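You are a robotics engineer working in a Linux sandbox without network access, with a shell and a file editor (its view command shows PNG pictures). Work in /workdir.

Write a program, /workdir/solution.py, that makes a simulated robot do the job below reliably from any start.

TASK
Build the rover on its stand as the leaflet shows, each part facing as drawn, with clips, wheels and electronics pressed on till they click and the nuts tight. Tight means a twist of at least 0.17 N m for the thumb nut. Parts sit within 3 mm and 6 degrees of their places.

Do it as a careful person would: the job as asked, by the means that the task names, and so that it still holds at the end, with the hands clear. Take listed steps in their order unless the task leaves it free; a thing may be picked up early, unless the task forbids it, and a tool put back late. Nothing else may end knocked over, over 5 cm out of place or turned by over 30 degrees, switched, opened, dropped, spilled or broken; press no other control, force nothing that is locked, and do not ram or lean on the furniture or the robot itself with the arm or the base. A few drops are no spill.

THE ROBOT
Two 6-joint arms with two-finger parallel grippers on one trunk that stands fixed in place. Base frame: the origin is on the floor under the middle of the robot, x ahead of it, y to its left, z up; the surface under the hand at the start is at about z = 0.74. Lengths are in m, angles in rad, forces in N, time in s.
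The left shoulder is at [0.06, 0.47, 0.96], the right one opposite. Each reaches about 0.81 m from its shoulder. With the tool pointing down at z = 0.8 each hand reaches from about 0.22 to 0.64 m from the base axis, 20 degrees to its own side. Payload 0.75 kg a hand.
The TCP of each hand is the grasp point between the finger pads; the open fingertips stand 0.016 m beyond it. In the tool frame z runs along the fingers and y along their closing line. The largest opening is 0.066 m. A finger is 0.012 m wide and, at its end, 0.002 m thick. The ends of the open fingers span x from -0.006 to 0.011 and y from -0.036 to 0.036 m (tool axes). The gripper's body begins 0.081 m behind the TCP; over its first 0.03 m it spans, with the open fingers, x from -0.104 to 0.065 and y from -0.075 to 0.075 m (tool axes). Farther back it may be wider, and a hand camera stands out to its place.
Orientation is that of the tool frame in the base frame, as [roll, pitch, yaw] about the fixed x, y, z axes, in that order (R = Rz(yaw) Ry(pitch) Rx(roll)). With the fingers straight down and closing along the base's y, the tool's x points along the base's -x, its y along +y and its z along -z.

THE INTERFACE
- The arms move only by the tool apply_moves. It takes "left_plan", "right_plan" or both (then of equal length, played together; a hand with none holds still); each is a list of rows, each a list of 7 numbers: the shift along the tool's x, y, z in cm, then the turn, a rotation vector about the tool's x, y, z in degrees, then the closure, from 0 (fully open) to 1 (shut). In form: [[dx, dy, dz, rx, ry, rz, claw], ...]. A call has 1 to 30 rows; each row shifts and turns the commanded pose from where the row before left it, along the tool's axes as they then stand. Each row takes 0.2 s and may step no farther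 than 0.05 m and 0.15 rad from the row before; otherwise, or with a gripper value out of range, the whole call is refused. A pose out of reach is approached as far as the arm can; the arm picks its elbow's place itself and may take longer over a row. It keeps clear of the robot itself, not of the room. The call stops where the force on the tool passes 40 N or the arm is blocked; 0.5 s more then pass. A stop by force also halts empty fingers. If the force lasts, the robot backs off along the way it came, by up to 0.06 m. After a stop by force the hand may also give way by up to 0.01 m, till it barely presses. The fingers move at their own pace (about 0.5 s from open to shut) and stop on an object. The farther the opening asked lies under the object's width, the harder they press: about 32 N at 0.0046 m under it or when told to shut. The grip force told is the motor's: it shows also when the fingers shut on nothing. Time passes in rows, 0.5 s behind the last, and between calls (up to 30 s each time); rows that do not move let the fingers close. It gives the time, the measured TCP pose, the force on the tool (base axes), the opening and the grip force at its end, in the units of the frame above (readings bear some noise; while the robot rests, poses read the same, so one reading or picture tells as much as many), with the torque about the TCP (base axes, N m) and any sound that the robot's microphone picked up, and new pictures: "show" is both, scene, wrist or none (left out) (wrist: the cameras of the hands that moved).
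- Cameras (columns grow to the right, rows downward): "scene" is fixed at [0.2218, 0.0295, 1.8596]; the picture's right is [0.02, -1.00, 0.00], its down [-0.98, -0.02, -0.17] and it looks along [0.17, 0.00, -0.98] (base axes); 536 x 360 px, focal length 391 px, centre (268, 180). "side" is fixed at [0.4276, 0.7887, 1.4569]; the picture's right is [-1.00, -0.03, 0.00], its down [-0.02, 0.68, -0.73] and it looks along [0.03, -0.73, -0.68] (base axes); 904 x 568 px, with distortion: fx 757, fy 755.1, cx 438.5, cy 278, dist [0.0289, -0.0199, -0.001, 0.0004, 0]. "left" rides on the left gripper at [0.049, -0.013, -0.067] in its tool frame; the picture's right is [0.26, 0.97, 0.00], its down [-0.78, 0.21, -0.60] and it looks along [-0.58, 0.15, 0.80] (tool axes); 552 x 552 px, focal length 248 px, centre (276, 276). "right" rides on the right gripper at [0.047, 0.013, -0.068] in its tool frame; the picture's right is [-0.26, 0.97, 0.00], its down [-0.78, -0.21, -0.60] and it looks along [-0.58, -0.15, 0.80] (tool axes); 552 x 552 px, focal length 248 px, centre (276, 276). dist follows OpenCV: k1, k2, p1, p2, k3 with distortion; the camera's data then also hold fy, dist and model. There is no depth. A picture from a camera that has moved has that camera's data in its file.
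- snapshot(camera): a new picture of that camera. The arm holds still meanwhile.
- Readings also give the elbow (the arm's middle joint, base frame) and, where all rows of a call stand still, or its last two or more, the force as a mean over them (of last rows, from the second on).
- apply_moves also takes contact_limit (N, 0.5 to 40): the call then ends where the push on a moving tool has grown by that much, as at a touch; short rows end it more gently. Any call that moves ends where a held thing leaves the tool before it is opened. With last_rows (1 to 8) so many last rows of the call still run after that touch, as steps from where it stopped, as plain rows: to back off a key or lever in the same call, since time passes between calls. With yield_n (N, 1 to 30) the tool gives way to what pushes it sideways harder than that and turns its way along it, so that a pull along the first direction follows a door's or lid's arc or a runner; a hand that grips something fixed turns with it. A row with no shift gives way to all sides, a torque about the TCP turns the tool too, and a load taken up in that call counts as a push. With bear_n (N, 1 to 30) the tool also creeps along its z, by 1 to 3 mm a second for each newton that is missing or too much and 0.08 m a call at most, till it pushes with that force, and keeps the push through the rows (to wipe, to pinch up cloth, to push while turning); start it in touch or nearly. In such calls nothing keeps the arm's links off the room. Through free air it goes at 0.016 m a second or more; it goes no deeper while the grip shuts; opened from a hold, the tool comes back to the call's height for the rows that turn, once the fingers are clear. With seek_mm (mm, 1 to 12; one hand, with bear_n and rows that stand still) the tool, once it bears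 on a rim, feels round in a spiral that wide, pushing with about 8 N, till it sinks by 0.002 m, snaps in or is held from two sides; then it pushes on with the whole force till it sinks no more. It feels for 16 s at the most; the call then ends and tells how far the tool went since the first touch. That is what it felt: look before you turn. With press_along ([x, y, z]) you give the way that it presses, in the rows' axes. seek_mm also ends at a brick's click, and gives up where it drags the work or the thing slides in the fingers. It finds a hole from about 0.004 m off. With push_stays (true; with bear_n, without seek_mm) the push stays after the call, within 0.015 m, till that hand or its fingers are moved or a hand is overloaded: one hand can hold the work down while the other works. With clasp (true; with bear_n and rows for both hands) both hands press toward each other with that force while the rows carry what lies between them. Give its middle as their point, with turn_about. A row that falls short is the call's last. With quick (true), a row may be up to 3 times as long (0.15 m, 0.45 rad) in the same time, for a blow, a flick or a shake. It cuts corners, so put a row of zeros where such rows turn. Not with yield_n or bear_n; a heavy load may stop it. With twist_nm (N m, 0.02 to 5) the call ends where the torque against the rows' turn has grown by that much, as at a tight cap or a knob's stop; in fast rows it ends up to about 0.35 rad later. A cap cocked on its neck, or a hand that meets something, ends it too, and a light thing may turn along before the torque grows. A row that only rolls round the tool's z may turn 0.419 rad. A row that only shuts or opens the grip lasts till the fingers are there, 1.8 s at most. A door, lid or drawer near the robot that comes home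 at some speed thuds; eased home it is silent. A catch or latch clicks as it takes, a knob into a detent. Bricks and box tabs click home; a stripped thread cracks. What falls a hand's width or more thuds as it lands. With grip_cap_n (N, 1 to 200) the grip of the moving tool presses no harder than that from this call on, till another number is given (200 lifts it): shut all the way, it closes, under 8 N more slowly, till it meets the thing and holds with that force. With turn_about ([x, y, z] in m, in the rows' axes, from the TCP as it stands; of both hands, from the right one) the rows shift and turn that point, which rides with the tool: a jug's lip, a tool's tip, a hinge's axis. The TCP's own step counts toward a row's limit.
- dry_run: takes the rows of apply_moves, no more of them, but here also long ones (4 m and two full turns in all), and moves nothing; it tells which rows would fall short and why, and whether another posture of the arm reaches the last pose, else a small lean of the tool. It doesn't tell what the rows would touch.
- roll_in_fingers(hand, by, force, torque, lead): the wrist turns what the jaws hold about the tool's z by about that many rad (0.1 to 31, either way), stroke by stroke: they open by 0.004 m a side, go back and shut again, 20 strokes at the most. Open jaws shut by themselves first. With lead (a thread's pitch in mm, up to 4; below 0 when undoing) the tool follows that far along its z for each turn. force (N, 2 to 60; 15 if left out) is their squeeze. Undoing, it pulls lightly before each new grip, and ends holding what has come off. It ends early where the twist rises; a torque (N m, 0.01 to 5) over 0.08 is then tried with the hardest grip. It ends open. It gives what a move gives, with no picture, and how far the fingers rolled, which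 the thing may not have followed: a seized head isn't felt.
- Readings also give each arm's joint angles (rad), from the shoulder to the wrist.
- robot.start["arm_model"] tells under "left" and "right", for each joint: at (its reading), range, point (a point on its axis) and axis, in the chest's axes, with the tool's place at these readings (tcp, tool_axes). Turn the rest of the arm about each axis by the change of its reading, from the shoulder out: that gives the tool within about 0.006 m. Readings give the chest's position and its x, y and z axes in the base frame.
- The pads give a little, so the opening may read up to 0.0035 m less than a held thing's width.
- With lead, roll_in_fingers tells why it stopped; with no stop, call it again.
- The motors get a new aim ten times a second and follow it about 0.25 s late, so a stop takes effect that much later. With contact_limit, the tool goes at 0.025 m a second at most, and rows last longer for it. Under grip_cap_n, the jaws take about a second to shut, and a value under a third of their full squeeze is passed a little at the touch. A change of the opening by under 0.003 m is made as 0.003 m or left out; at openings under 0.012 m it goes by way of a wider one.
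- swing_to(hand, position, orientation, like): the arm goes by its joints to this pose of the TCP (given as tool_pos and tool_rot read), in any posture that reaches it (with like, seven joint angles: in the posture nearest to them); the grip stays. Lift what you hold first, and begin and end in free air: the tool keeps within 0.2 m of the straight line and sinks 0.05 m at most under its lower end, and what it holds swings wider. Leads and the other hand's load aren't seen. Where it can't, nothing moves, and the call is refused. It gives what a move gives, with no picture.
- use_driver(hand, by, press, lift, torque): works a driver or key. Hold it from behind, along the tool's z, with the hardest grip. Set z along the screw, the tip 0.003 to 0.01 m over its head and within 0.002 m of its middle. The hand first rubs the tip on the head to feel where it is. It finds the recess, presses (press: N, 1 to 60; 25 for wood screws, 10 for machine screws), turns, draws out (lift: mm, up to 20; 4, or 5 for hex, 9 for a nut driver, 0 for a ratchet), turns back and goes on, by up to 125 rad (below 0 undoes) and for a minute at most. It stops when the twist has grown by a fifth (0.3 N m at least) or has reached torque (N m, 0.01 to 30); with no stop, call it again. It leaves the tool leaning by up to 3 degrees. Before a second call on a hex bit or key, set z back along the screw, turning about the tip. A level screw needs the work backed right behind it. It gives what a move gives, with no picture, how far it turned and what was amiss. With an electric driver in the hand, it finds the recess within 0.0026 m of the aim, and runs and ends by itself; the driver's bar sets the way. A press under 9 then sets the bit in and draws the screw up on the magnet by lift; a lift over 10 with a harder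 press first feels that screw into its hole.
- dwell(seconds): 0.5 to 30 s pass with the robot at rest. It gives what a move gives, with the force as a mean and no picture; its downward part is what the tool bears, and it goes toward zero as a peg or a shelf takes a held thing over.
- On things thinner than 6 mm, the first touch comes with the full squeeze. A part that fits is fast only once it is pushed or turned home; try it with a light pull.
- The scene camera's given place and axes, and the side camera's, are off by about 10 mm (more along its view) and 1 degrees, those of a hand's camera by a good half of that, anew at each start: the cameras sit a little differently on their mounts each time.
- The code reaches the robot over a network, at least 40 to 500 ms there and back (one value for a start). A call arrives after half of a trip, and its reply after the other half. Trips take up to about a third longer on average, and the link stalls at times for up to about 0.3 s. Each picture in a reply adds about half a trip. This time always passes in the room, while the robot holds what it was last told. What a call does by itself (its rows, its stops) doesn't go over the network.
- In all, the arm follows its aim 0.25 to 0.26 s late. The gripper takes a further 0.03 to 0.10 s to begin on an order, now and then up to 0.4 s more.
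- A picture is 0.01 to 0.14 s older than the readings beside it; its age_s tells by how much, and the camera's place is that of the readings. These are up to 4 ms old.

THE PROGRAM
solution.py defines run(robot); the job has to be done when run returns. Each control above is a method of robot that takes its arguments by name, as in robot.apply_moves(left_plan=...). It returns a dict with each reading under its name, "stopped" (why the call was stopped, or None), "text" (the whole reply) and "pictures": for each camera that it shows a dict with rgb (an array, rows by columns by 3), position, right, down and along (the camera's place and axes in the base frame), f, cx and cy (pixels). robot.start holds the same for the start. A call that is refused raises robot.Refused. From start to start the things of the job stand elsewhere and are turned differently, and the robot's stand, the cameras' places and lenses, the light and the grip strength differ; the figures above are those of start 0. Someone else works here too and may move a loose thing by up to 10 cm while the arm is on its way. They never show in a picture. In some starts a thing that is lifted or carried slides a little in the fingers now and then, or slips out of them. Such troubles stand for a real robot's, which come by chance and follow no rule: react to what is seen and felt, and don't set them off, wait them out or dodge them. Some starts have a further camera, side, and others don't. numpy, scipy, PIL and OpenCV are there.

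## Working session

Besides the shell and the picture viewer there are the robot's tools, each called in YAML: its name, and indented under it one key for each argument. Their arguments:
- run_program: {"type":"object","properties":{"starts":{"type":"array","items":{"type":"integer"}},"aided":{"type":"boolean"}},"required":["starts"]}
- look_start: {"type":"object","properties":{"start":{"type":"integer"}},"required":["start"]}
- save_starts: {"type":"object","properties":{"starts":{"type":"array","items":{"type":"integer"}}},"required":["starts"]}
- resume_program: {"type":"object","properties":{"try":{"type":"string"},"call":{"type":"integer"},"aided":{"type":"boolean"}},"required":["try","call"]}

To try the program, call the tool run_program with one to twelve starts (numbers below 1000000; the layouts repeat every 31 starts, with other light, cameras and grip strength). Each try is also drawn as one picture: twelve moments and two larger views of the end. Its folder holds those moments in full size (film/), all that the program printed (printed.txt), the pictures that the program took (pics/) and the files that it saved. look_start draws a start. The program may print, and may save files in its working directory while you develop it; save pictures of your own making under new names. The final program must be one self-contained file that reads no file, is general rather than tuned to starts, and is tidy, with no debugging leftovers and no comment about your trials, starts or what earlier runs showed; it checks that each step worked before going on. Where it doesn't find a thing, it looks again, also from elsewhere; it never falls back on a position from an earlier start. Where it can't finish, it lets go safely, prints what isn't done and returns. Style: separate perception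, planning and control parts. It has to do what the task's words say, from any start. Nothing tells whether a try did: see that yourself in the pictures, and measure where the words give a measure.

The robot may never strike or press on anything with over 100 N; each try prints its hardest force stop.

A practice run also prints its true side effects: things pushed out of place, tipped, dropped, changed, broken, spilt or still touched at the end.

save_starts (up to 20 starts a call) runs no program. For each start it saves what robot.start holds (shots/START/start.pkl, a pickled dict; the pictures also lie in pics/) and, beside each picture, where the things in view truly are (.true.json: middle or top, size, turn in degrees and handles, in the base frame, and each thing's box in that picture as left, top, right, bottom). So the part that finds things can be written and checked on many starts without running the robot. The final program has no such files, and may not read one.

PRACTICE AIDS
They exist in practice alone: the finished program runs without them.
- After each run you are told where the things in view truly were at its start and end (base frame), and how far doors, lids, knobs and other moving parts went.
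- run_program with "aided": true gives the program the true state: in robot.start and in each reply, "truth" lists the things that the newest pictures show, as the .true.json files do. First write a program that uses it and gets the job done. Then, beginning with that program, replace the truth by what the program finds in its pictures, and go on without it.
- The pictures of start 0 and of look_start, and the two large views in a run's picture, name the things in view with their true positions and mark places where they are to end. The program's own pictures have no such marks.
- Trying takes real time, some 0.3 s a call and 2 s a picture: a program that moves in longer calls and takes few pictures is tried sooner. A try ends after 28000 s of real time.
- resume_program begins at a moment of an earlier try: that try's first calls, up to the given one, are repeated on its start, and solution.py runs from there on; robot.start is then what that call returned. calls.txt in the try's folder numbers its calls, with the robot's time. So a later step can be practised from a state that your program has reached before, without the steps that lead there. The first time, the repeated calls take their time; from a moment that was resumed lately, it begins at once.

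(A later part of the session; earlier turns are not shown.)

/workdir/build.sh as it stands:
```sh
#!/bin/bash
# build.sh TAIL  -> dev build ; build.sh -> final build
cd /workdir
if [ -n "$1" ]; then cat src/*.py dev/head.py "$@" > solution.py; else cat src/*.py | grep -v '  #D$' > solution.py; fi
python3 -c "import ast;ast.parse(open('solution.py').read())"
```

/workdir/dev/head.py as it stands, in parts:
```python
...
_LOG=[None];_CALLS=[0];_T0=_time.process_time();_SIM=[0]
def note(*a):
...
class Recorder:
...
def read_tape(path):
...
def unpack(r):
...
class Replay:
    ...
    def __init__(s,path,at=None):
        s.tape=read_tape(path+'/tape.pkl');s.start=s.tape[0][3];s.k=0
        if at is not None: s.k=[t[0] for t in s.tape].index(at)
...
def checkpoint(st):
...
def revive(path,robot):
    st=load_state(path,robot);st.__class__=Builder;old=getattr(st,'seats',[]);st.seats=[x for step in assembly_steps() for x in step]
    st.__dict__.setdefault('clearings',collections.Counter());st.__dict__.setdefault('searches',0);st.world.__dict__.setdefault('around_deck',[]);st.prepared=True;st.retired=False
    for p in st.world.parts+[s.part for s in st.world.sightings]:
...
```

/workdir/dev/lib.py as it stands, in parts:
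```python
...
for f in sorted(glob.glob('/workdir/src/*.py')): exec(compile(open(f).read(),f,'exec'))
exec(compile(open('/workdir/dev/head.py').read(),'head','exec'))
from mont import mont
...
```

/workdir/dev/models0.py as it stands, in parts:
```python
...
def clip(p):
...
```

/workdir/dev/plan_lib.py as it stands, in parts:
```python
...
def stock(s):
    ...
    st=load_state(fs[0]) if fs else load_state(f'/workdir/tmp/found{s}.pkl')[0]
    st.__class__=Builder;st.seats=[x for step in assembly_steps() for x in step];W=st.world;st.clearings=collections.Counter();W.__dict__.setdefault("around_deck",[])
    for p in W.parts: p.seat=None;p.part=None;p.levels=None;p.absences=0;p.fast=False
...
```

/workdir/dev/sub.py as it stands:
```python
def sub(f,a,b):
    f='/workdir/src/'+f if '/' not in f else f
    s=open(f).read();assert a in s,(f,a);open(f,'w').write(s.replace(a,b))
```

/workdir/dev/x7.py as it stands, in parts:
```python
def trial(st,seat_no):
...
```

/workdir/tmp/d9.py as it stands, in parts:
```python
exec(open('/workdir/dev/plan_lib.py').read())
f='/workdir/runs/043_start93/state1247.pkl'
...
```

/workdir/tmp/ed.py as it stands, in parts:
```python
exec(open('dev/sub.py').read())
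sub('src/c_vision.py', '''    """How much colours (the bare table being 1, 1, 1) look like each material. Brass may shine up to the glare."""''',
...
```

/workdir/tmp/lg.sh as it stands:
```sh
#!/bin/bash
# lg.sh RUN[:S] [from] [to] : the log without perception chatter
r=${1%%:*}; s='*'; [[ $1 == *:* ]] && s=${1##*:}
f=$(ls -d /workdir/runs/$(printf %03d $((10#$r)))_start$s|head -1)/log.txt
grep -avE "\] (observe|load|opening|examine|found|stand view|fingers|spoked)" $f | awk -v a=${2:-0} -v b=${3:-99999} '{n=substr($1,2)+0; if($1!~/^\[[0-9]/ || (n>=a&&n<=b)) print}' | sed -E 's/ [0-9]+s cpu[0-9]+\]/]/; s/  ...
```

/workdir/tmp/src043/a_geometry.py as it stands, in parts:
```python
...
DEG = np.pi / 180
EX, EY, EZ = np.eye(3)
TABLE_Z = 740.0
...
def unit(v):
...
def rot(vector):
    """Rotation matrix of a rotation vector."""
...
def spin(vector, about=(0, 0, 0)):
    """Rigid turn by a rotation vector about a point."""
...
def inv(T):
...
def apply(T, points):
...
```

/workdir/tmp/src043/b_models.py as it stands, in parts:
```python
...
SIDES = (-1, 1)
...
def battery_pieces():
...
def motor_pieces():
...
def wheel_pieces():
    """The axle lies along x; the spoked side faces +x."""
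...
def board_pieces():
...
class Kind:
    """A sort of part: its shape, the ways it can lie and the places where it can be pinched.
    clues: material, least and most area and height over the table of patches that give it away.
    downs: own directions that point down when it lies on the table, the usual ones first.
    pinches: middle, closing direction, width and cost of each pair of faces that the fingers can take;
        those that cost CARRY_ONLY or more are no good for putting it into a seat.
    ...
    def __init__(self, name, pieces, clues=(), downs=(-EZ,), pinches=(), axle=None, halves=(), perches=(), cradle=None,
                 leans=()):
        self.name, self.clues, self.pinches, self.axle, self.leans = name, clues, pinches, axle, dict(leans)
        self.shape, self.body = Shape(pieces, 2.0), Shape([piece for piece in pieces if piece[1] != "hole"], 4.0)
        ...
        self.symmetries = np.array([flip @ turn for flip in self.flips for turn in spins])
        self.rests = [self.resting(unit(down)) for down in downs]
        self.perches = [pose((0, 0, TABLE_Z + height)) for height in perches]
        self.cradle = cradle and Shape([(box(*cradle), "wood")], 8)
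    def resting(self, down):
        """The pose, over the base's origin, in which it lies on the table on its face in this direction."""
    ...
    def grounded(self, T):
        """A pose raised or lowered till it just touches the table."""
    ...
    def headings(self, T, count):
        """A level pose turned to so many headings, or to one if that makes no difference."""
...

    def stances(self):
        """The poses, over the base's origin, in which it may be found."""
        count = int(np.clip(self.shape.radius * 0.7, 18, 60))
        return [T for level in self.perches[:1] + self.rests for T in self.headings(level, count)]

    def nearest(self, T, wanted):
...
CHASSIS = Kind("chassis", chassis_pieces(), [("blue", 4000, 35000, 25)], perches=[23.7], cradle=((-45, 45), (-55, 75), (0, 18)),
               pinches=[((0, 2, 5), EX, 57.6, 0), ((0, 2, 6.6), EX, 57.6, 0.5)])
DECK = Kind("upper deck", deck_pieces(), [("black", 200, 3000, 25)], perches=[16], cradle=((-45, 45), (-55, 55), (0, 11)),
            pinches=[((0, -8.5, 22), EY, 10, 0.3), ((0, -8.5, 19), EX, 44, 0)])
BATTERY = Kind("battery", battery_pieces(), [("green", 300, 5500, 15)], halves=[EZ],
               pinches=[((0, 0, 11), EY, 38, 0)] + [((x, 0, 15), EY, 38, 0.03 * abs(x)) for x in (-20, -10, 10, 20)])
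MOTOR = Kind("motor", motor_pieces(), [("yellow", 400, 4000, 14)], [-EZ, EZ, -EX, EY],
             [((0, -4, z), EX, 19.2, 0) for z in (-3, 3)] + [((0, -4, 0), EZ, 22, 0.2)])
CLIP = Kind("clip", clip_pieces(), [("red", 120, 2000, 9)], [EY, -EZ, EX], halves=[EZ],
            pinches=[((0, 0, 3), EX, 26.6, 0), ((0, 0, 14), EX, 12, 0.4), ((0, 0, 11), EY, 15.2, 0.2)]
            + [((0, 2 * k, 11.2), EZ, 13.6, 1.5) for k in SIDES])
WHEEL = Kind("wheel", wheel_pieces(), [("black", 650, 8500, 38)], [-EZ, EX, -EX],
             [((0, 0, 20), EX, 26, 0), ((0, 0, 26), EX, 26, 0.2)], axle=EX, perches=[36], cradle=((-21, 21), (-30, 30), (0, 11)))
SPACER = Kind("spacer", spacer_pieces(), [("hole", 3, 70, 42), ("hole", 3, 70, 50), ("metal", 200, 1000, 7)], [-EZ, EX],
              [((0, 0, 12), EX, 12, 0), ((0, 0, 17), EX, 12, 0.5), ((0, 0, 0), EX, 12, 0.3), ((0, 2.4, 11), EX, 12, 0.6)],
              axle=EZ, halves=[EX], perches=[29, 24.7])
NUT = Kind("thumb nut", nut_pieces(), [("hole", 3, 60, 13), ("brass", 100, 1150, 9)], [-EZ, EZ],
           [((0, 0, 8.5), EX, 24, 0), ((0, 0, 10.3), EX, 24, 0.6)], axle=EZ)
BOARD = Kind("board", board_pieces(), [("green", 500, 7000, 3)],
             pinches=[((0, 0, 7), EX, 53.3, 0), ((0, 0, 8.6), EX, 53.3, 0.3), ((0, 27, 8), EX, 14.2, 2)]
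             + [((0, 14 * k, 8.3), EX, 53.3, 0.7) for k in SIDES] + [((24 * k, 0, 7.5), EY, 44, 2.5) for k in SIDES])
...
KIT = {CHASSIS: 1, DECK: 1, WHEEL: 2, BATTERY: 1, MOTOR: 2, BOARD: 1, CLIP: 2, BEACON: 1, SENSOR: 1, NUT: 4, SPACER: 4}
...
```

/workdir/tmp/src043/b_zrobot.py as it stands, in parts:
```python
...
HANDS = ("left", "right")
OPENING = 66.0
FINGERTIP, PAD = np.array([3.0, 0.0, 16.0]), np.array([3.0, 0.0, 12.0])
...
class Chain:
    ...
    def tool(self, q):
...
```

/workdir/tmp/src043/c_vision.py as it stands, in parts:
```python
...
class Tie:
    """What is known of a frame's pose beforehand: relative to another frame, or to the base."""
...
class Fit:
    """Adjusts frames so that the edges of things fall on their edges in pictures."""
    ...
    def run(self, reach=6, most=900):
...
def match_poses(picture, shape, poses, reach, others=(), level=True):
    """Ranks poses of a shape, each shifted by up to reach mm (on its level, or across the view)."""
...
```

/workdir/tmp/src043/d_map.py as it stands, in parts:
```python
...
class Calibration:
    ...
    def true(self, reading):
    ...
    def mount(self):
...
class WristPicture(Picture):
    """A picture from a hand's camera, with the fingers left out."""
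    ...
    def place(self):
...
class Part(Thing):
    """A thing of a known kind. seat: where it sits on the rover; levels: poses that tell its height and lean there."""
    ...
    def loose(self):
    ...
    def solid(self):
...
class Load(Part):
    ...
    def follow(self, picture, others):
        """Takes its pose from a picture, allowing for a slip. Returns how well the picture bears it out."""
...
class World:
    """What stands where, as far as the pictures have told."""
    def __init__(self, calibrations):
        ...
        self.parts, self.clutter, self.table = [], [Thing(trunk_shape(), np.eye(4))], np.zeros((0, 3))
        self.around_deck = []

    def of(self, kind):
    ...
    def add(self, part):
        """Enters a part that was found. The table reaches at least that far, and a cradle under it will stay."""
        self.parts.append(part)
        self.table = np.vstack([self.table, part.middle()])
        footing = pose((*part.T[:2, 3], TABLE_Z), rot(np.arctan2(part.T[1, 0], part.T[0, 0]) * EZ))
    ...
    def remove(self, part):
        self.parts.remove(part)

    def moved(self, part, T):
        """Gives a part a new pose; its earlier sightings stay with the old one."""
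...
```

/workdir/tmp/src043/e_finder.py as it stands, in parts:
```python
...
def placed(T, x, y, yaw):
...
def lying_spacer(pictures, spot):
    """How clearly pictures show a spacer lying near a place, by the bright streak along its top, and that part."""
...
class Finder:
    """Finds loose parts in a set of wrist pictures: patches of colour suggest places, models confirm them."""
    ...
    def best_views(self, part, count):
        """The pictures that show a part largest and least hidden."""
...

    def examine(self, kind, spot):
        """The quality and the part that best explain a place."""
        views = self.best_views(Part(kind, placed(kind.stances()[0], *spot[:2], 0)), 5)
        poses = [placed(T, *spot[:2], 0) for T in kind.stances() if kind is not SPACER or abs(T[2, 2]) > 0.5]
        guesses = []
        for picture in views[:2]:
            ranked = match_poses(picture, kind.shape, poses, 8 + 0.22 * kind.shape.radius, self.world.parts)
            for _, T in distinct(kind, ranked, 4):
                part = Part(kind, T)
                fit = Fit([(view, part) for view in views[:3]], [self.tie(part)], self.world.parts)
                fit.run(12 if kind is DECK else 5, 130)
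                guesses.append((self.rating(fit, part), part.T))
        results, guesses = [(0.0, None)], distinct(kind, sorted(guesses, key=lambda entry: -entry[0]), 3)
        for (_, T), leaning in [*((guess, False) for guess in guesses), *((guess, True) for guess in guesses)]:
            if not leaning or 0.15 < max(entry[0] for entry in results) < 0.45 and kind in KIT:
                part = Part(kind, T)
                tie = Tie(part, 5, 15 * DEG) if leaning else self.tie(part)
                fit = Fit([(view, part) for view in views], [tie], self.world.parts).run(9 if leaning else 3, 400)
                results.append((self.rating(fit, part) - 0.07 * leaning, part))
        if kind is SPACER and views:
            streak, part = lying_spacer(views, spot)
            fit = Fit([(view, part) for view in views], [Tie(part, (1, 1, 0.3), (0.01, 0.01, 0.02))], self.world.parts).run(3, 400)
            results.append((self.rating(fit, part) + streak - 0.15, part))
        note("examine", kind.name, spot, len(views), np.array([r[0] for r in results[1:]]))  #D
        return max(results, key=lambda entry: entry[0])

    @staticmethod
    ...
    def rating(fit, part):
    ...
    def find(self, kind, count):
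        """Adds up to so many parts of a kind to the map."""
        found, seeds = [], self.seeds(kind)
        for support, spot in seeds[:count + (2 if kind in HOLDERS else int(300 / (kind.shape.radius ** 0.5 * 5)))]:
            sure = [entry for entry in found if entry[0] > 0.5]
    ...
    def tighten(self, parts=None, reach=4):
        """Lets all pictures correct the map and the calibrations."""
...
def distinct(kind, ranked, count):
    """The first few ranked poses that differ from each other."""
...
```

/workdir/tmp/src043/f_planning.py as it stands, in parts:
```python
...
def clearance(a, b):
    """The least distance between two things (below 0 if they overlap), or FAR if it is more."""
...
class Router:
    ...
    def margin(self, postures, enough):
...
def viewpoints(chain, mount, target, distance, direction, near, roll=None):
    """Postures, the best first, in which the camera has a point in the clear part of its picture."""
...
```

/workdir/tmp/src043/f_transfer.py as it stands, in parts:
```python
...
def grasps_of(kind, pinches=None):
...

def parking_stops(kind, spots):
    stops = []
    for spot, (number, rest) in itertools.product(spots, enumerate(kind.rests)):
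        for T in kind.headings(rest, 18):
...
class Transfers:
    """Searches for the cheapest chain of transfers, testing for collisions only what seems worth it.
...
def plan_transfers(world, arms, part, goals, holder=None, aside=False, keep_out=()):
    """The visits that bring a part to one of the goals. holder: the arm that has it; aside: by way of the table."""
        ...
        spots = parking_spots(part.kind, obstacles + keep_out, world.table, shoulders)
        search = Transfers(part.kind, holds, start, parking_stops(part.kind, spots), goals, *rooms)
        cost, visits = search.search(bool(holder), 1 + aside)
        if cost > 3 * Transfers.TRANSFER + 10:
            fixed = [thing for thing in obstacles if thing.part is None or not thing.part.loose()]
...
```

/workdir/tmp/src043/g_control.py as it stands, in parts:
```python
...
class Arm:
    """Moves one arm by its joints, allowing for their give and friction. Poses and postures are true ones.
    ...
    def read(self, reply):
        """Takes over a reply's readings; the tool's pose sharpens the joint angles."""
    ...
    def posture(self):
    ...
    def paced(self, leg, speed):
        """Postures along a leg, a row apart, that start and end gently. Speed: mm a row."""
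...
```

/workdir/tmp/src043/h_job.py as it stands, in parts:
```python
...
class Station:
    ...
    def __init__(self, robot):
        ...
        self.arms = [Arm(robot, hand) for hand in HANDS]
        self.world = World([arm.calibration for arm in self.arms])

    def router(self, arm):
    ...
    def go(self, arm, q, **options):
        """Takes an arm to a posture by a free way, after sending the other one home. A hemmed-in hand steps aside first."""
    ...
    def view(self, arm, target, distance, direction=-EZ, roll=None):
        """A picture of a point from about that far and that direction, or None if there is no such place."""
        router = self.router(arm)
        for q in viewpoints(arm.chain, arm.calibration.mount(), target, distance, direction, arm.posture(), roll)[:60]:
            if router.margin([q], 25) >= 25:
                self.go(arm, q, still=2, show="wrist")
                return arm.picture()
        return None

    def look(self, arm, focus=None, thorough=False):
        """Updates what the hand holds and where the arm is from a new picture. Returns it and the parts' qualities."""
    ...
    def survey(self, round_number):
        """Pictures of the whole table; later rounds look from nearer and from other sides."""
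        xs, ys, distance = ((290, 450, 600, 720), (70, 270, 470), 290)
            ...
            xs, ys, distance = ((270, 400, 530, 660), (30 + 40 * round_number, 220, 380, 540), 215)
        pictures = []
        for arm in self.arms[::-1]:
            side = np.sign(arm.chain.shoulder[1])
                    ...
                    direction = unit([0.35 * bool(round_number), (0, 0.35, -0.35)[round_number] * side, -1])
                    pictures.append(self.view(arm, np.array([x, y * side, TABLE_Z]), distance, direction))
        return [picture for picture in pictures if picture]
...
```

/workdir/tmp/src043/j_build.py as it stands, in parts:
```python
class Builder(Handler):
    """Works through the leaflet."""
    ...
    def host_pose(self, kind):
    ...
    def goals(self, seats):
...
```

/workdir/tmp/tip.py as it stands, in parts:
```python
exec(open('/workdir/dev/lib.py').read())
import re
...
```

```bash
cd /workdir; python3 - <<'E'
import json,glob
for f in sorted(glob.glob('shots/0/pics/*scene*.true.json'))[:1]:
    d=json.load(open(f))
    for t in (d if isinstance(d,list) else d.get('things',d)):
        if isinstance(t,dict) and any(k in t['name'] for k in ('wheel','nut','batt')): print(t['name'],t.get('size'))
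exec(open('dev/sub.py').read())
f='src/b_models.py'
sub(f,'''    downs: own directions that point down when it lies on the table, the usual ones first.
''','''    downs: own directions that point down when it lies on the table; tumbles: more of them, for after a fall.
''')
sub(f,'''                 leans=()):
        self.name,''','''                 leans=(), tumbles=()):
        self.name,''')
sub(f,'''        self.rests = [self.resting(unit(down)) for down in downs]
''','''        self.rests = [self.resting(unit(down)) for down in [*downs, *tumbles]]
        self.usual_rests = self.rests[:len(downs)]
''')
sub(f,'''    def stances(self):
        """The poses, over the base's origin, in which it may be found."""
        count = int(np.clip(self.shape.radius * 0.7, 18, 60))
        return [T for level in self.perches[:1] + self.rests for T in self.headings(level, count)]
''','''    def stances(self, tumbled=False):
        """The poses, over the base's origin, in which it is usually found; or the odd and propped ones after a fall."""
        count, levels = int(np.clip(self.shape.radius * 0.7, 18, 60)), self.perches[:1] + self.usual_rests
        if tumbled:
            props = [spin(min(0.48, 22 / self.shape.radius) * k * axis, TABLE_Z * EZ) for k in SIDES for axis in (EX, EY)]
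            levels = self.rests[len(self.usual_rests):] + [self.grounded(prop @ rest) for prop in props for rest in self.rests[:3]]
        return [T for level in levels for T in self.headings(level, count)]
''')
sub(f,'''BATTERY = Kind("battery", battery_pieces(), [("green", 300, 5500, 15)], halves=[EZ],
               pinches=[((0, 0, 11), EY, 38, 0)] + [((x, 0, 15), EY, 38, 0.03 * abs(x)) for x in (-20, -10, 10, 20)])
MOTOR = Kind("motor", motor_pieces(), [("yellow", 400, 4000, 14)], [-EZ, EZ, -EX, EY],
             [((0, -4, z), EX, 19.2, 0) for z in (-3, 3)] + [((0, -4, 0), EZ, 22, 0.2)])''','''BATTERY = Kind("battery", battery_pieces(), [("green", 300, 5500, 15)], halves=[EZ], tumbles=[EZ, EY, EX],
               pinches=[((0, 0, 11), EY, 38, 0), ((0, 0, 10.3), EZ, 20.6, 2)]
               + [((x, 0, 15), EY, 38, 0.03 * abs(x)) for x in (-20, -10, 10, 20)])
MOTOR = Kind("motor", motor_pieces(), [("yellow", 400, 4000, 14)], [-EZ, EZ, -EX],
             [((0, -4, z), EX, 19.2, 0) for z in (-3, 3)] + [((0, -4, 0), EZ, 22, 0.2)], tumbles=[EY])''')
sub(f,'''WHEEL = Kind("wheel", wheel_pieces(), [("black", 650, 8500, 38)], [-EZ, EX, -EX],
             [((0, 0, 20), EX, 26, 0), ((0, 0, 26), EX, 26, 0.2)], axle=EX, perches=[36], cradle=((-21, 21), (-30, 30), (0, 11)))''','''WHEEL = Kind("wheel", wheel_pieces(), [("black", 650, 8500, 38), ("yellow", 1200, 2800, 28)], tumbles=[EX, -EX],
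             pinches=[((0, 0, 20), EX, 26, 0), ((0, 0, 26), EX, 26, 0.2), ((0, 0, -7), EY, 63, 2)],
             axle=EX, perches=[36], cradle=((-21, 21), (-30, 30), (0, 11)))''')
sub(f,'''("brass", 100, 1150, 9)], [-EZ, EZ],
           [((0, 0, 8.5), EX, 24, 0), ((0, 0, 10.3), EX, 24, 0.6)], axle=EZ)''','''("brass", 100, 1150, 9)], [-EZ, EZ],
           [((0, 0, 8.5), EX, 24, 0), ((0, 0, 10.3), EX, 24, 0.6), ((0, 0, 6.7), EX, 24, 1.5)], axle=EZ, tumbles=[EX])''')
sub(f,'''BOARD = Kind("board", board_pieces(), [("green", 500, 7000, 3)],''','''BOARD = Kind("board", board_pieces(), [("green", 500, 7000, 3)], tumbles=[EZ, EY],''')
f='src/f_transfer.py'
sub(f,'''def parking_stops(kind, spots):
    stops = []
    for spot, (number, rest) in itertools.product(spots, enumerate(kind.rests)):''','''def parking_stops(kind, spots, rests):
    stops = []
    for spot, (number, rest) in itertools.product(spots, enumerate(rests)):''')
sub(f,'''        search = Transfers(part.kind, holds, start, parking_stops(part.kind, spots), goals, *rooms)
        cost, visits = search.search(bool(holder), 1 + aside)
        if cost''','''        search = Transfers(part.kind, holds, start, parking_stops(part.kind, spots, part.kind.usual_rests), goals, *rooms)
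        cost, visits = search.search(bool(holder), 1 + aside)
        if cost''')
sub(f,'''            search = Transfers(part.kind, holds, start, parking_stops(part.kind, spots), goals, *rooms)
            cost, visits = search.search(bool(holder), 1 + aside)
''','''            rests = part.kind.usual_rests if visits else part.kind.rests
            search = Transfers(part.kind, holds, start, parking_stops(part.kind, spots, rests), goals, *rooms)
            cost, visits = search.search(bool(holder), 1 + aside)
''')
f='src/d_map.py'
sub(f,'''        self.around_deck = []
''','''        self.around_deck, self.disturbed = [], set()
''')
sub(f,'''        """Enters a part that was found. The table reaches at least that far, and a cradle under it will stay."""
        self.parts.append(part)
''','''        """Enters a part that was found. The table reaches at least that far; a cradle under it will stay, but none is in it."""
        self.parts.append(part)
        self.clutter[1:] = [cradle for cradle in self.clutter[1:] if clearance(cradle, part.solid()) > -4]
''')
sub(f,'''        self.parts.remove(part)
''','''        self.parts.remove(part)
        self.disturbed.add(part.kind)
''')
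f='src/e_finder.py'
sub(f,'''    def examine(self, kind, spot):
        """The quality and the part that best explain a place."""
        views = self.best_views(Part(kind, placed(kind.stances()[0], *spot[:2], 0)), 5)
        poses = [placed(T, *spot[:2], 0) for T in kind.stances() if kind is not SPACER or abs(T[2, 2]) > 0.5]
        guesses = []
        for picture in views[:2]:
            ranked = match_poses(picture, kind.shape, poses, 8 + 0.22 * kind.shape.radius, self.world.parts)
            for _, T in distinct(kind, ranked, 4):
                part = Part(kind, T)
                fit = Fit([(view, part) for view in views[:3]], [self.tie(part)], self.world.parts)
                fit.run(12 if kind is DECK else 5, 130)
                guesses.append((self.rating(fit, part), part.T))
        results, guesses = [(0.0, None)], distinct(kind, sorted(guesses, key=lambda entry: -entry[0]), 3)
        for (_, T), leaning in [*((guess, False) for guess in guesses), *((guess, True) for guess in guesses)]:
            if not leaning or 0.15 < max(entry[0] for entry in results) < 0.45 and kind in KIT:
                part = Part(kind, T)
                tie = Tie(part, 5, 15 * DEG) if leaning else self.tie(part)
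                fit = Fit([(view, part) for view in views], [tie], self.world.parts).run(9 if leaning else 3, 400)
                results.append((self.rating(fit, part) - 0.07 * leaning, part))
        if kind is SPACER and views:
            streak, part = lying_spacer(views, spot)
            fit = Fit([(view, part) for view in views], [Tie(part, (1, 1, 0.3), (0.01, 0.01, 0.02))], self.world.parts).run(3, 400)
            results.append((self.rating(fit, part) + streak - 0.15, part))
        note("examine", kind.name, spot, len(views), np.array([r[0] for r in results[1:]]))  #D
        return max(results, key=lambda entry: entry[0])
''','''    def trial(self, kind, T, views, reach, most, leaning=False):
        """The quality and the part that come of fitting a pose to some views, keeping its lean or not."""
        part = Part(kind, T)
        tie = Tie(part, 5, 15 * DEG) if leaning else self.tie(part)
        fit = Fit([(view, part) for view in views], [tie], self.world.parts).run(reach, most)
        return self.rating(fit, part) - 0.07 * leaning, part

    def guesses(self, kind, spot, views, tumbled):
        """The few poses near a place that suit the views best."""
        poses = [placed(T, *spot[:2], 0) for T in kind.stances(tumbled) if kind is not SPACER or abs(T[2, 2]) > 0.5]
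        guesses = []
        for picture in views[:2]:
            ranked = match_poses(picture, kind.shape, poses, 8 + 0.22 * kind.shape.radius, self.world.parts)
            for _, T in distinct(kind, ranked, 4):
                quality, part = self.trial(kind, T, views[:3], 12 if kind is DECK else 5, 130, tumbled)
                guesses.append((quality, part.T))
        return [T for _, T in distinct(kind, sorted(guesses, key=lambda entry: -entry[0]), 3)]

    def examine(self, kind, spot):
        """The quality and the part that best explain a place."""
        views = self.best_views(Part(kind, placed(kind.stances()[0], *spot[:2], 0)), 5)
        guesses = self.guesses(kind, spot, views, False)
        results = [(0.0, None)] + [self.trial(kind, T, views, 3, 400) for T in guesses]
        best = max(entry[0] for entry in results)
        if kind in KIT and 0.15 < best < 0.45:
            results += [self.trial(kind, T, views, 9, 400, True) for T in guesses]
        if kind in self.world.disturbed and kind is not SPACER and best < 0.6:
            results += [self.trial(kind, T, views, 6, 400, True) for T in self.guesses(kind, spot, views, True)]
        if kind is SPACER and views:
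            streak, part = lying_spacer(views, spot)
            fit = Fit([(view, part) for view in views], [Tie(part, (1, 1, 0.3), (0.01, 0.01, 0.02))], self.world.parts).run(3, 400)
            results.append((self.rating(fit, part) + streak - 0.15, part))
        note("examine", kind.name, spot, len(views), np.array([r[0] for r in results[1:]]))  #D
        return max(results, key=lambda entry: entry[0])
''')
sub(f,'int(300 / (kind.shape.radius ** 0.5 * 5)))]:','int(900 / kind.shape.radius))]:')
f='src/h_job.py'
sub(f,'''        self.world = World([arm.calibration for arm in self.arms])
''','''        self.world, self.surveys = World([arm.calibration for arm in self.arms]), 0
''')
sub(f,'''        """Pictures of the whole table; later rounds look from nearer and from other sides."""''','''        """Pictures of the whole table; later rounds look from nearer and from other sides, and never from the same places."""''')
sub(f,'''        pictures = []
        for arm in self.arms[::-1]:''','''        pictures, shift = [], rot(2.4 * self.surveys * EZ) @ EX * 45 * (self.surveys > 2)
        self.surveys += 1
        for arm in self.arms[::-1]:''')
sub(f,'''np.array([x, y * side, TABLE_Z]), distance''','''shift + [x, y * side, TABLE_Z], distance''')
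sub('dev/head.py',"st.world.__dict__.setdefault('around_deck',[]);","st.world.__dict__.setdefault('around_deck',[]);st.world.__dict__.setdefault('disturbed',set());st.__dict__.setdefault('surveys',0);")
sub('dev/plan_lib.py','W.__dict__.setdefault("around_deck",[])','W.__dict__.setdefault("around_deck",[]);W.__dict__.setdefault("disturbed",set())')
E
cat > tmp/d11.py <<'E'
# every kind in every rest: is there a plan to its seat?
exec(open('/workdir/dev/plan_lib.py').read())
st=revive('/workdir/runs/043_start99/'+[f for f in sorted(os.listdir('/workdir/runs/043_start99'),key=lambda f:(len(f),f)) if f.startswith('state')][0],None);W=st.world
W.parts=[p for p in W.parts if not p.loose()];W.clutter=W.clutter[:1]
print([(round(apply(inv(g.T),[0,0,0])[0]),) for g in []],len([g for g in grasps_of(WHEEL) if g.width>60]))
for K in eval(sys.argv[1]):
    seat=next(s for s in st.seats if s.kind is K)
    W.parts=[p for p in W.parts if p.kind not in KIT]+[Part(s.kind,st.host_pose(s.host)@s.T,s) for s in st.seats[:st.seats.index(seat)]]
    for n,rest in enumerate(K.rests):
        for x,y,yaw in ((400,-330,40),(330,260,200)):
            p=Part(K,placed(rest,x,y,yaw*DEG));W.parts.append(p);t=time.time()
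            print(n,rest[2,:3].round(1),end=' ');plan_transfers(W,st.arms,p,st.goals([seat]));W.parts.remove(p)
E
export OMP_NUM_THREADS=1 OPENBLAS_NUM_THREADS=1; python3 tmp/d11.py "[WHEEL,NUT,BATTERY,BOARD]" > tmp/o1.txt 2>&1 & python3 tmp/d11.py "[CLIP,BEACON,SENSOR,SPACER]" > tmp/o2.txt 2>&1; wait; cat tmp/o1.txt tmp/o2.txt | sed -E 's/\[[0-9]+ 0s cpu[0-9]+\] plan//; s/\[ ?[0-9]+\. +-?[0-9]+\. +([0-9]+)\.\]/z\1/g; s/  +/ /g; s/tilt /t/g' | cut -c1-200
```

```text
rover battery [0.07, 0.038, 0.021]
rover wheel [0.065, 0.065, 0.026]
rover wheel [0.065, 0.065, 0.026]
thumb nut [0.024, 0.024, 0.013]
thumb nut [0.024, 0.024, 0.013]
thumb nut [0.024, 0.024, 0.013]
[] 42
0 [ 0. -0.1 1. ] wheel 6.7 | r w26 z772 t1 | r w26 z772 t1 | l w26 z772 t1 | l w26 z795 t10 
0 [ 0. -0.1 1. ] wheel 3.6 | l w26 z772 t1 | l w26 z795 t10 
1 [-1. 0. 0.] wheel 10.0 | r w63 z753 t40 | r w63 z772 t50 | l w26 z772 t1 | l w26 z795 t5 
1 [-1. 0. 0.] wheel 9.9 | l w63 z753 t40 | l w63 z772 t50 | l w26 z772 t1 | l w26 z795 t10 
2 z0 wheel 10.1 | r w63 z753 t40 | r w63 z772 t50 | l w26 z772 t1 | l w26 z795 t10 
2 z0 wheel 9.9 | l w63 z753 t40 | l w63 z772 t50 | l w26 z772 t1 | l w26 z795 t10 
0 z1 thumb nut 5.1 | r w24 z740 t40 | r w24 z830 t40 
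0 z1 thumb nut 3.8 | l w24 z740 t20 | l w24 z830 t20 
1 [-0. 0. -1.] thumb nut inf
1 [-0. 0. -1.] thumb nut inf
2 [-1. 0.1 -0. ] thumb nut 5.6 | r w24 z752 t36 | r w24 z830 t55 
2 [-1. 0.1 -0. ] thumb nut 5.4 | l w24 z752 t45 | l w24 z830 t45 
0 z1 battery 6.8 | r w38 z740 t0 | r w38 z740 t0 | l w38 z740 t5 | l w38 z784 t5 
0 z1 battery 3.7 | l w38 z740 t5 | l w38 z784 t5 
1 [-0. 0. -1.] battery 11.7 | r w38 z761 t40 | r w38 z775 t50 | l w38 z775 t50 | l w38 z740 t40 | l w38 z740 t0 | l w38 z784 t0 
1 [-0. 0. -1.] battery 12.5 | l w38 z761 t50 | l w38 z775 t40 | r w38 z775 t55 | r w38 z740 t35 | l w38 z740 t5 | l w38 z784 t5 
2 z0 battery 14.2 | r w21 z759 t45 | r w21 z775 t45 | r w38 z775 t40 | r w38 z740 t50 | l w38 z740 t5 | l w38 z784 t5 
2 z0 battery 13.7 | l w21 z759 t50 | l w21 z775 t40 | l w38 z775 t50 | l w38 z740 t40 | l w38 z740 t0 | l w38 z784 t0 
3 [-1. 0. 0.] battery 7.9 | r w38 z775 t45 | r w38 z740 t45 | l w38 z740 t5 | l w38 z784 t5 
3 [-1. 0. 0.] battery 7.5 | l w38 z775 t50 | l w38 z740 t40 | l w38 z740 t0 | l w38 z784 t0 
0 z1 board 6.5 | r w53 z740 t0 | r w53 z740 t0 | l w53 z740 t10 | l w53 z835 t10 
0 z1 board 3.5 | l w53 z740 t5 | l w53 z835 t5 
1 [ 0. 0. -1.] board inf
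1 [ 0. 0. -1.] board inf
2 z0 board 8.4 | r w53 z774 t60 | r w53 z740 t30 | l w53 z740 t10 | l w53 z835 t10 
2 z0 board 4.9 | l w53 z774 t45 | l w53 z835 t45 
[] 42
0 z0 clip 8.1 | r w27 z748 t40 | r w27 z758 t50 | l w27 z758 t5 | l w27 z802 t5 
0 z0 clip 6.1 | l w27 z748 t45 | l w27 z802 t45 
1 z1 clip 6.5 | r w27 z758 t0 | r w27 z758 t0 | l w27 z758 t5 | l w27 z802 t5 
1 z1 clip 3.2 | l w27 z758 t5 | l w27 z802 t5 
2 [-1. 0. 0.] clip 7.7 | r w15 z753 t40 | r w15 z758 t50 | l w27 z758 t5 | l w27 z802 t5 
2 [-1. 0. 0.] clip 8.2 | l w15 z753 t45 | l w15 z758 t45 | l w27 z758 t5 | l w27 z802 t5 
0 [-1. 0.2 0. ] beacon 4.7 | r w21 z751 t40 | r w21 z838 t50 
0 [-1. 0.2 0. ] beacon 4.6 | l w21 z751 t45 | l w21 z838 t45 
1 [-0. 0. -1.] beacon 8.9 | r w21 z766 t40 | r w21 z751 t50 | r w21 z751 t50 | r w21 z838 t40 
1 [-0. 0. -1.] beacon 8.9 | l w21 z766 t50 | l w21 z751 t40 | r w21 z751 t35 | r w21 z838 t55 
0 z0 sensor 14.3 | r w42 z753 t35 | r w42 z766 t44 | l w42 z766 t36 | l w42 z752 t39 | l w42 z742 t46 | l w42 z839 t45 
0 z0 sensor 14.0 | l w42 z753 t40 | l w42 z766 t39 | r w42 z766 t41 | r w42 z752 t34 | l w42 z742 t31 | l w42 z839 t60 
1 [-0. -1. -0.] sensor 5.9 | r w42 z742 t31 | r w42 z839 t60 
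1 [-0. -1. -0.] sensor 5.2 | l w42 z742 t31 | l w42 z839 t60 
2 [ 0. 0.2 -1. ] sensor 9.1 | r w42 z766 t41 | r w42 z752 t34 | l w42 z742 t31 | l w42 z839 t60 
2 [ 0. 0.2 -1. ] sensor 10.0 | l w42 z766 t41 | l w42 z752 t34 | l w42 z742 t46 | l w42 z839 t45 
0 z1 spacer 5.7 | r w12 z761 t40 | r w12 z805 t40 
0 z1 spacer 3.8 | l w12 z761 t30 | l w12 z805 t30 
1 [-1. -0.2 0. ] spacer 9.3 | r w12 z746 t30 | r w12 z761 t60 | l w12 z761 t30 | l w12 z805 t30 
1 [-1. -0.2 0. ] spacer 9.3 | l w12 z746 t30 | l w12 z761 t60 | l w12 z761 t30 | l w12 z805 t30 
```

```bash
cd /workdir; python3 - <<'E'
exec(open('dev/sub.py').read())
f='src/b_models.py'
sub(f,'((0, 0, 6.7), EX, 24, 1.5)','((0, 0, 4.6), EX, 24, 1.5)')
sub(f,'((0, 27, 8), EX, 14.2, 2)]','((0, 27, 8), EX, 14.2, 2), ((0, 0, 2), EX, 53.3, 2)]')
E
export OMP_NUM_THREADS=1 OPENBLAS_NUM_THREADS=1; python3 tmp/d11.py "[NUT]" > tmp/o1.txt 2>&1 & python3 tmp/d11.py "[BOARD]" > tmp/o2.txt 2>&1; wait; cat tmp/o1.txt tmp/o2.txt | grep "^1" | sed -E 's/\[[0-9]+ 0s cpu[0-9]+\] plan//; s/\[ ?[0-9]+\. +-?[0-9]+\. +([0-9]+)\.\]/z\1/g; s/  +/ /g; s/tilt /t/g' | cut -c1-200
tmp/lg.sh 43:96 125 200 | grep -av "reached\|settle\|before\|probe\|advance\|tipped" | cut -c1-170 | head -24; echo; tmp/lg.sh 43:101 285 335 | grep -av "reached\|settle" | cut -c1-170
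```

```text
1 [-0. 0. -1.] thumb nut 11.6 | r w24 z753 t40 | r w24 z752 t50 | l w24 z752 t50 | l w24 z830 t40 
1 [-0. 0. -1.] thumb nut 11.6 | l w24 z753 t40 | l w24 z752 t50 | r w24 z752 t41 | r w24 z830 t50 
1 [ 0. 0. -1.] board 11.0 | r w53 z751 t48 | r w53 z774 t45 | l w53 z774 t45 | l w53 z835 t45 
1 [ 0. 0. -1.] board 11.6 | l w53 z751 t43 | l w53 z774 t50 | l w53 z774 t55 | l w53 z835 t35 
[129] pinpoint spacer 0.73 0.3
[129] checkpoint 0
[129] plan spacer inf
[136] pinpoint spacer 0.67 0.6
[143] LOAD UNSEEN
[154] TROUBLE there was no way to put the spacer aside
[154] plan chassis 4.0 | l w58 [500. 187. 763.] tilt 20 | l w58 [474. 3. 784.] tilt 20 
[159] pinpoint chassis 0.73 0.2
[172] seated [0.34 0.57 0.37]
[175] misfit chassis 1 0.71 [ 0.58 -0.45 -0.29 0.07 0.09 0.34]
[175] checkpoint 1
[175] plan battery 3.8 | l w38 [312. 178. 741.] tilt 5 | l w38 [437. 2. 784.] tilt 5 
[178] pinpoint battery 0.98 0.8
[191] seated [-0.77 0.62 -0.66]
[194] misfit battery 1 1.01 [ 0.59 -0.5 0.86 -0.02 -0.01 0.04]
[194] checkpoint 2
[194] plan motor 4.1 | l w19 [301. 92. 751.] tilt 10 | l w19 [501. 42. 795.] tilt 10 
[196] pinpoint motor 0.8 0.9

[289] SLIP [-0.18 0. -0.02 -0.02 -0.41 -0.17] 0.43 0.54 20 32
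[293] before [-0.48 13.81 0.04] [0.2 0.23 0.11]
[294] probe [ 0. 0. -0.] 0.0 [ 1.04 5.98 -0.06] [5.97] [-2.18 -1.97 1.27]
[295] advance [1.49 2.15 0.42] [2.15] [-11.04 -11.69 0.58]
[295] seated [1.49 2.15 0.42]
[298] checkpoint 7
[300] overhang 0.7 -1.3
[307] at squeeze [0.95 1.31 2.85] right 5
[308] HEARD snap
[308] squeezed [ 1.42 -2.78 2.83] 52.0
[310] misfit wheel 1 0.69 [-1.67 0.21 5.75 2. 0. -1.28]
[310] misfit wheel 1 0.69 [-1.67 0.21 5.75 2. 0. -1.28]
[310] TROUBLE the wheel sits askew
[312] overhang 0.66 -2.4
[319] at squeeze [-0.01 -0.73 -1.33] right 5
[320] squeezed [-1.38 -0.97 -2.45] 49.0
[322] misfit wheel 1 0.71 [-0.41 -0.47 2.89 1.25 0. -0.83]
[322] misfit wheel 1 0.71 [-0.41 -0.47 2.89 1.25 0. -0.83]
[322] checkpoint 8
[322] plan spacer 4.1 | r w12 [364. 92. 761.] tilt 15 | r w12 [498. -44. 805.] tilt 15 
[324] pinpoint spacer 0.55 0.7
[335] before [ 1.28 0.44 -63.34] [ 0.33 -0.33 -0.21]
```

```bash
cd /workdir; python3 - <<'E'
exec(open('dev/sub.py').read())
sub('src/h_job.py','''        """A picture of a point from about that far and that direction, or None if there is no such place."""
        router = self.router(arm)
        for q in viewpoints(arm.chain, arm.calibration.mount(), target, distance, direction, arm.posture(), roll)[:60]:
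            if router.margin([q], 25) >= 25:
                self.go(arm, q, still=2, show="wrist")
                return arm.picture()
        return None
''','''        """A picture of a point from about that far and that direction, or None if there is no such place."""
        router = self.router(arm)
        for way in (distance, max(distance, 190)):
            for q in viewpoints(arm.chain, arm.calibration.mount(), target, way, direction, arm.posture(), roll)[:60]:
                if router.margin([q], 25) >= 25:
                    self.go(arm, q, still=2, show="wrist")
                    return arm.picture()
        return None
''')
E
cat > dev/t_drop.py <<'E'
import random as _random
_S=int(_os.getcwd().rsplit('start',1)[-1]) if 'start' in _os.getcwd() else 0
_RNG=_random.Random(_S);_travel=Arm.travel;_row=Arm.row;_COUNT=[None];_DROPS=collections.Counter()
def _chance(kind):
    early=kind in (CHASSIS,BATTERY,MOTOR,CLIP,WHEEL)
    if _DROPS[kind]>=(2 if KIT[kind]>1 else 1): return 0
    if _S%2==0: return (0.6 if kind is WHEEL else 0.35) if early else 0.15
    return 0 if early else 0.3 if KIT[kind]>1 else 0.45
def _drop_row(self,command):
    if _COUNT[0] is not None:
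        _COUNT[0]-=1
        if _COUNT[0]==0: self.closure=float(np.clip(1-(self.opening+10)/OPENING,0,1))
    return _row(self,command)
def _drop_travel(self,legs,**options):
    if self.held is None or hasattr(self.held,'judged'): return _travel(self,legs,**options)
    self.held.judged=True
    if _RNG.random()>=_chance(self.held.kind) or self.lost: return _travel(self,legs,**options)
    path=[q for leg in legs for q in self.paced(leg,40)];k=_RNG.randrange(1,max(2,len(path)-1))
    _DROPS[self.held.kind]+=1;_COUNT[0]=k;self.bias=np.eye(4)
    self.follow(path[:k+3]);_COUNT[0]=None;self.closure=1.0
    note('DROPPED',self.held.kind.name,k,'of',len(path),'at',apply(self.tool(),PAD).round())
    return False
Arm.travel=_drop_travel;Arm.row=_drop_row
Builder.fill=lambda self,seat: self.persist(lambda:self.advance(seat),lambda:self.filled(seat),6)
E
cat > dev/t_plain.py <<'E'
def run(robot):
    _LOG[0]=open('log.txt','w');robot=Recorder(robot)
    st=Builder(robot)
    try: st.work();checkpoint(st)
    except Exception: note(_tb.format_exc());print('FAILED')
E
cat > tmp/d12.py <<'E'
# the finder on the pictures after the wheel drops
exec(open('/workdir/dev/lib.py').read())
for s,state,calls in ((104,378,range(395,399)),(105,351,range(370,374))):
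    run=f'/workdir/runs/043_start{s}';st=revive(f'{run}/state{state}.pkl',None);W=st.world;pics=[]
    W.remove([p for p in W.of(WHEEL) if p.loose()][0])
    for c,name,k,rep in read_tape(run+'/tape.pkl'):
        if c in calls:
            rep=unpack(rep);hand=list(rep['pictures'])[0];arm=st.arms[HANDS.index(hand)];arm.read(rep)
            pics.append(WristPicture(rep['pictures'][hand],arm.calibration,arm.reading,arm.opening,False))
    f=Finder(W,pics);f.tighten();t=time.time();got=f.find(WHEEL,1);print(time.time()-t)
    for p in got:
        print(p.T[:3,0].round(2));plan_transfers(W,st.arms,p,st.goals([st.seats[6 if not st.filled(st.seats[6]) else 7]]))
E
python3 tmp/d12.py | cut -c1-220
```

```text
[378 0s cpu6] examine wheel [ 416.13 -373.2   768.  ] 4 [0.1  0.08 0.08 0.49 0.49 0.34]
[378 0s cpu8] examine wheel [350.92 -97.94 778.  ] 1 [0.13 0.1  0.1  0.36 0.37 0.13]
[378 0s cpu12] examine wheel [ 385.17 -345.42  778.  ] 3 [0.09 0.08 0.08 0.51 0.51 0.04]
[378 0s cpu12] found wheel 0.51 [ 413.4  -368.65  762.65]
9.916565656661987
[0.35 0.02 0.93]
[378 0s cpu13] plan wheel 10.3 | r w63 [ 413. -369.  763.] tilt 45  | r w63 [ 470. -325.  772.] tilt 26  | r w26 [ 470. -325.  772.] tilt 1  | r w26 [ 478. -115.  794.] tilt 5 
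[351 0s cpu18] examine wheel [512.6  -14.33 778.  ] 3 [0.07 0.07 0.07 0.07 0.03 0.01]
[351 0s cpu22] examine wheel [ 272.21 -132.07  778.  ] 2 [0.2  0.18 0.14 0.08 0.12 0.09 0.18 0.24 0.22]
[351 0s cpu25] examine wheel [ 439.28 -239.87  778.  ] 2 [0.13 0.13 0.12 0.09 0.03 0.03]
[351 0s cpu29] examine wheel [321.46 -79.68 778.  ] 2 [ 0.04  0.03  0.02 -0.01 -0.02 -0.04]
[351 0s cpu32] examine wheel [459.38 -14.08 778.  ] 2 [0.09 0.08 0.08 0.12 0.09 0.06]
[351 0s cpu34] examine wheel [ 462.11 -289.06  778.  ] 1 [0.1  0.1  0.05 0.55 0.56 0.21]
[351 0s cpu34] found wheel 0.56 [ 471.08 -258.7   761.18]
20.108556747436523
[0.29 0.07 0.95]
[351 0s cpu35] plan wheel 10.2 | r w63 [ 471. -259.  761.] tilt 44  | r w63 [ 510. -375.  772.] tilt 30  | r w26 [ 510. -375.  772.] tilt 4  | r w26 [527. -15. 795.] tilt 25 
```

```bash
cd /workdir; cat res.py; cat dev/mkstate.py; sed -n 388,396p runs/043_start104/calls.txt | cut -c1-150
```

```text
#!/usr/bin/env python3
# res.py RUN:CALL:SEATS[:code] ... : dev build that resumes from saved states (picked by sim time); SEATS = slice or list
import sys,glob,os,re
cases=[]
for a in sys.argv[1:]:
    run,call,seats,*code=a.split(':',3);d=glob.glob('/workdir/runs/%03d_*'%int(run.split('_')[0])+(run.split('_')[1] if '_' in run else ''))[0]
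    t=[float(l.split()[1]) for l in open(d+'/calls.txt') if l.split() and l.split()[0]==call][0]
    seats=[int(x) for x in seats.split(',')] if ',' in seats else list(range(int(seats)))
    cases.append((t,f'{d}/state{call}.pkl',seats,code[0] if code else 'pass'));print(os.path.basename(d),call,t)
open('/workdir/tmp/tail.py','w').write(f'''
def run(robot):
    _LOG[0]=open('log.txt','w');robot=Recorder(robot)
    t,path,seats,code=min({cases!r},key=lambda c:abs(c[0]-robot.start['time_s']))
    try:
        st=revive(path,robot);exec(code,globals(),dict(st=st))
        for k in seats:
            if not st.filled(st.seats[k]) and not st.fill(st.seats[k]): break
        else: exec(code.partition('#after ')[2],globals(),dict(st=st))
    except Exception: note(_tb.format_exc());print('FAILED')
''')
os.system('cd /workdir && ./build.sh dev/t_meas.py tmp/tail.py')
# mkstate.py RUN SRCSTATE CALL SEAT[,SEAT] : replays a run with its own code up to a call and saves the state there
import sys,glob
RD=glob.glob('/workdir/runs/%03d_*'%int(sys.argv[1].split('_')[0])+(sys.argv[1].split('_')[1] if '_' in sys.argv[1] else ''))[0]
exec(compile(open(RD+'/solution.py').read(),'sol','exec'))
_LOG[0]=None;note=lambda *a:None
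src,call=sys.argv[2],int(sys.argv[3]);c0=int(src.split('state')[-1][:-4])
rb=Replay(RD,c0);rb.tape=[t for t in rb.tape if t[0]<=call];st=revive(src,rb)
try:
    for k in sys.argv[4].split(','): st.fill(st.seats[int(k)])
except Replay.End: pass
for a in st.arms: a.restart(a.reading,True);a.reply={**a.reply,'pictures':None}
save_state(st,f'{RD}/state{call}.pkl');print('saved',_CALLS[0])
388 1036.6 s apply_moves
389 1037.7 s apply_moves
390 1038.7 s apply_moves
391 1039.9 s apply_moves
392 1042.5 s apply_moves
393 1044.1 s apply_moves
394 1045.0 s swing_to
395 1047.6 s apply_moves
396 1051.3 s apply_moves
```

```bash
cd /workdir; python3 dev/mkstate.py 043_start104 runs/043_start104/state378.pkl 393 6,7 2>&1 | tail -1; ./res.py "043_start104:393:8:st.world.disturbed.add(WHEEL);st.search_around(np.array([380,-340,740.]))"
```

```text
saved 393
043_start104 393 1044.1
```

resume_program:
  try: "043_start104"
  call: 393

```text
start 104: the program ran to its end; ended at 1197 s after 55 calls; force stops 0; side effects: none; picture: runs/044_start104/film.png
truly, at the start (base frame, m): rover chassis middle [0.481, 0.099, 0.784], turned -88.0 degrees; upper deck middle [0.43, -0.149, 0.766], turned 89.0 degrees; rover battery middle [0.27, 0.152, 0.75], turned -80.0 degrees; rover motor middle [0.24, 0.072, 0.751], turned 19.0 degrees; rover motor middle [0.25, -0.115, 0.751], turned 161.0 degrees; tall spacer middle [0.334, 0.07, 0.761], turned 178.0 degrees; tall spacer middle [0.318, 0.001, 0.761], turned -122.0 degrees; tall spacer middle [0.226, 0.338, 0.761], turned 162.0 degrees; rover wheel middle [0.291, 0.322, 0.776], turned -172.0 degrees; motor clip middle [0.269, -0.346, 0.748], turned 75.0 degrees; rover wheel middle [0.281, -0.431, 0.776],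 turned -29.0 degrees; motor clip middle [0.245, 0.239, 0.748], turned -21.0 degrees; thumb nut middle [0.62, -0.452, 0.746], turned 151.0 degrees; thumb nut middle [0.482, -0.511, 0.746], turned -125.0 degrees; thumb nut middle [0.556, -0.114, 0.746], turned 169.0 degrees; thumb nut middle [0.542, -0.364, 0.746], turned -158.0 degrees
truly, at the end (base frame, m): rover chassis middle [0.424, -0.05, 0.804], turned -90.0 degrees; upper deck middle [0.307, -0.247, 0.756], turned -140.0 degrees; rover battery middle [0.387, -0.05, 0.794], turned 90.0 degrees; rover motor middle [0.45, -0.003, 0.795], turned 90.0 degrees; rover motor middle [0.449, -0.098, 0.795], turned 89.0 degrees; tall spacer middle [0.334, 0.07, 0.761], turned 178.0 degrees; tall spacer middle [0.492, 0.387, 0.761], turned 147.0 degrees; tall spacer middle [0.318, 0.001, 0.761], turned -122.0 degrees; tall spacer middle [0.226, 0.338, 0.761], turned 162.0 degrees; rover wheel middle [0.474, 0.017, 0.795], turned 176.0 degrees; motor clip middle [0.447, -0.012, 0.802], turned 89.0 degrees; rover wheel middle [0.473, -0.118, 0.795], turned -180.0 degrees; motor clip middle [0.446, -0.089, 0.802], turned 90.0 degrees; thumb nut middle [0.62, -0.452, 0.746], turned 151.0 degrees; thumb nut middle [0.482, -0.511, 0.746], turned -125.0 degrees; thumb nut middle [0.263, -0.045, 0.746], turned -3.0 degrees
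```

```bash
cd /workdir; tmp/lg.sh 44 | cut -c1-170 | head -50; grep -a "opening\|spoked" runs/044_start104/log.txt | cut -c1-90 | head -12
```

```text
[399] plan wheel 10.3 | r w63 [ 413. -369. 762.] tilt 45 | r w63 [ 470. -325. 772.] tilt 26 | r w26 [ 470. -325. 772.] tilt 1 | r w26 [ 478. -115. 794.] tilt 5 
[401] pinpoint wheel 0.75 0.5
[405] reached [-0.8 -0.38 -1.36]
[406] settle 0.66 [ 0.17 -1.04 -0.03 -0.25 0.87 0.21] pinch at [ 1.58 -0.08 12. ]
[409] SLIP [-0.22 -0.08 -2.24 -0.85 0.48 -1.4 ] 0.36 0.51 94 135
[414] pinpoint wheel 0.63 0.5
[414] checkpoint 7
[416] plan wheel 3.7 | r w26 [ 470. -324. 772.] tilt 0 | r w26 [ 478. -115. 794.] tilt 5 
[418] pinpoint wheel 0.78 0.3
[422] reached [2.05 1. 0.95]
[423] settle 0.67 [-0.43 -1.26 -0.31 -0.95 -0.29 0.31] pinch at [ 1.67 -0.08 10.66]
[425] SLIP [ 2.38 0.1 0.75 0.46 4.95 -1.66] 0.24 0.65 17 32
[429] before [-0.03 13.81 -0.3 ] [ 0.07 0.16 -0.04]
[430] probe [ 0. 0. -0.] 0.0 [ 1.13 7.33 -0.6 ] [7.31] [-5.39 -4.83 1.71]
[431] advance [ 1.89 1.65 -1.55] [1.63] [-1.4 -1.43 2.23]
[431] seated [ 1.89 1.65 -1.55]
[434] checkpoint 7
[436] overhang 0.54 1.0
[443] reached [ 0.23 -0.36 0.1 ]
[443] at squeeze [ 0.23 -0.36 0.1 ] right 0
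[444] HEARD snap
[444] squeezed [ 0.88 -2.92 0.12] 52.0
[446] misfit wheel 1 0.67 [-1.28 -1.32 -1.59 0.85 0.01 -0.74]
[448] misfit wheel 3 0.65 [-1.46 -0.53 -0.68 1.78 0.02 -0.39]
[448] checkpoint 8
[399 1072s cpu9] spoked side 1 0.74 0.0 0.8 -1.0
[400 1075s cpu10] opening 66.0 66.0 0.1
[406 1089s cpu10] opening 0 63.2 32.4
[413 1108s cpu11] opening 66.0 66.0 0.0
[416 1122s cpu12] spoked side 1 0.67 0.55 0.4 1.0
[417 1124s cpu12] opening 37 37.1 0.1
[423 1136s cpu13] opening 0 25.5 32.9
[433 1158s cpu14] opening 37 37.1 0.1
[435 1165s cpu16] opening 66.0 66.0 0.1
[444 1185s cpu17] opening 0 52.0 32.9
[445 1186s cpu17] opening 66.0 66.0 0.0
```

```bash
cd /workdir; ./build.sh dev/t_drop.py dev/t_plain.py; rm -rf tmp/src045; cp -r src tmp/src045; rm -rf runs/0[0-3]*/pics runs/040*/pics; df -h /workdir | tail -1
```

```text
/dev/vda        252G   21G   61G  26% /
```

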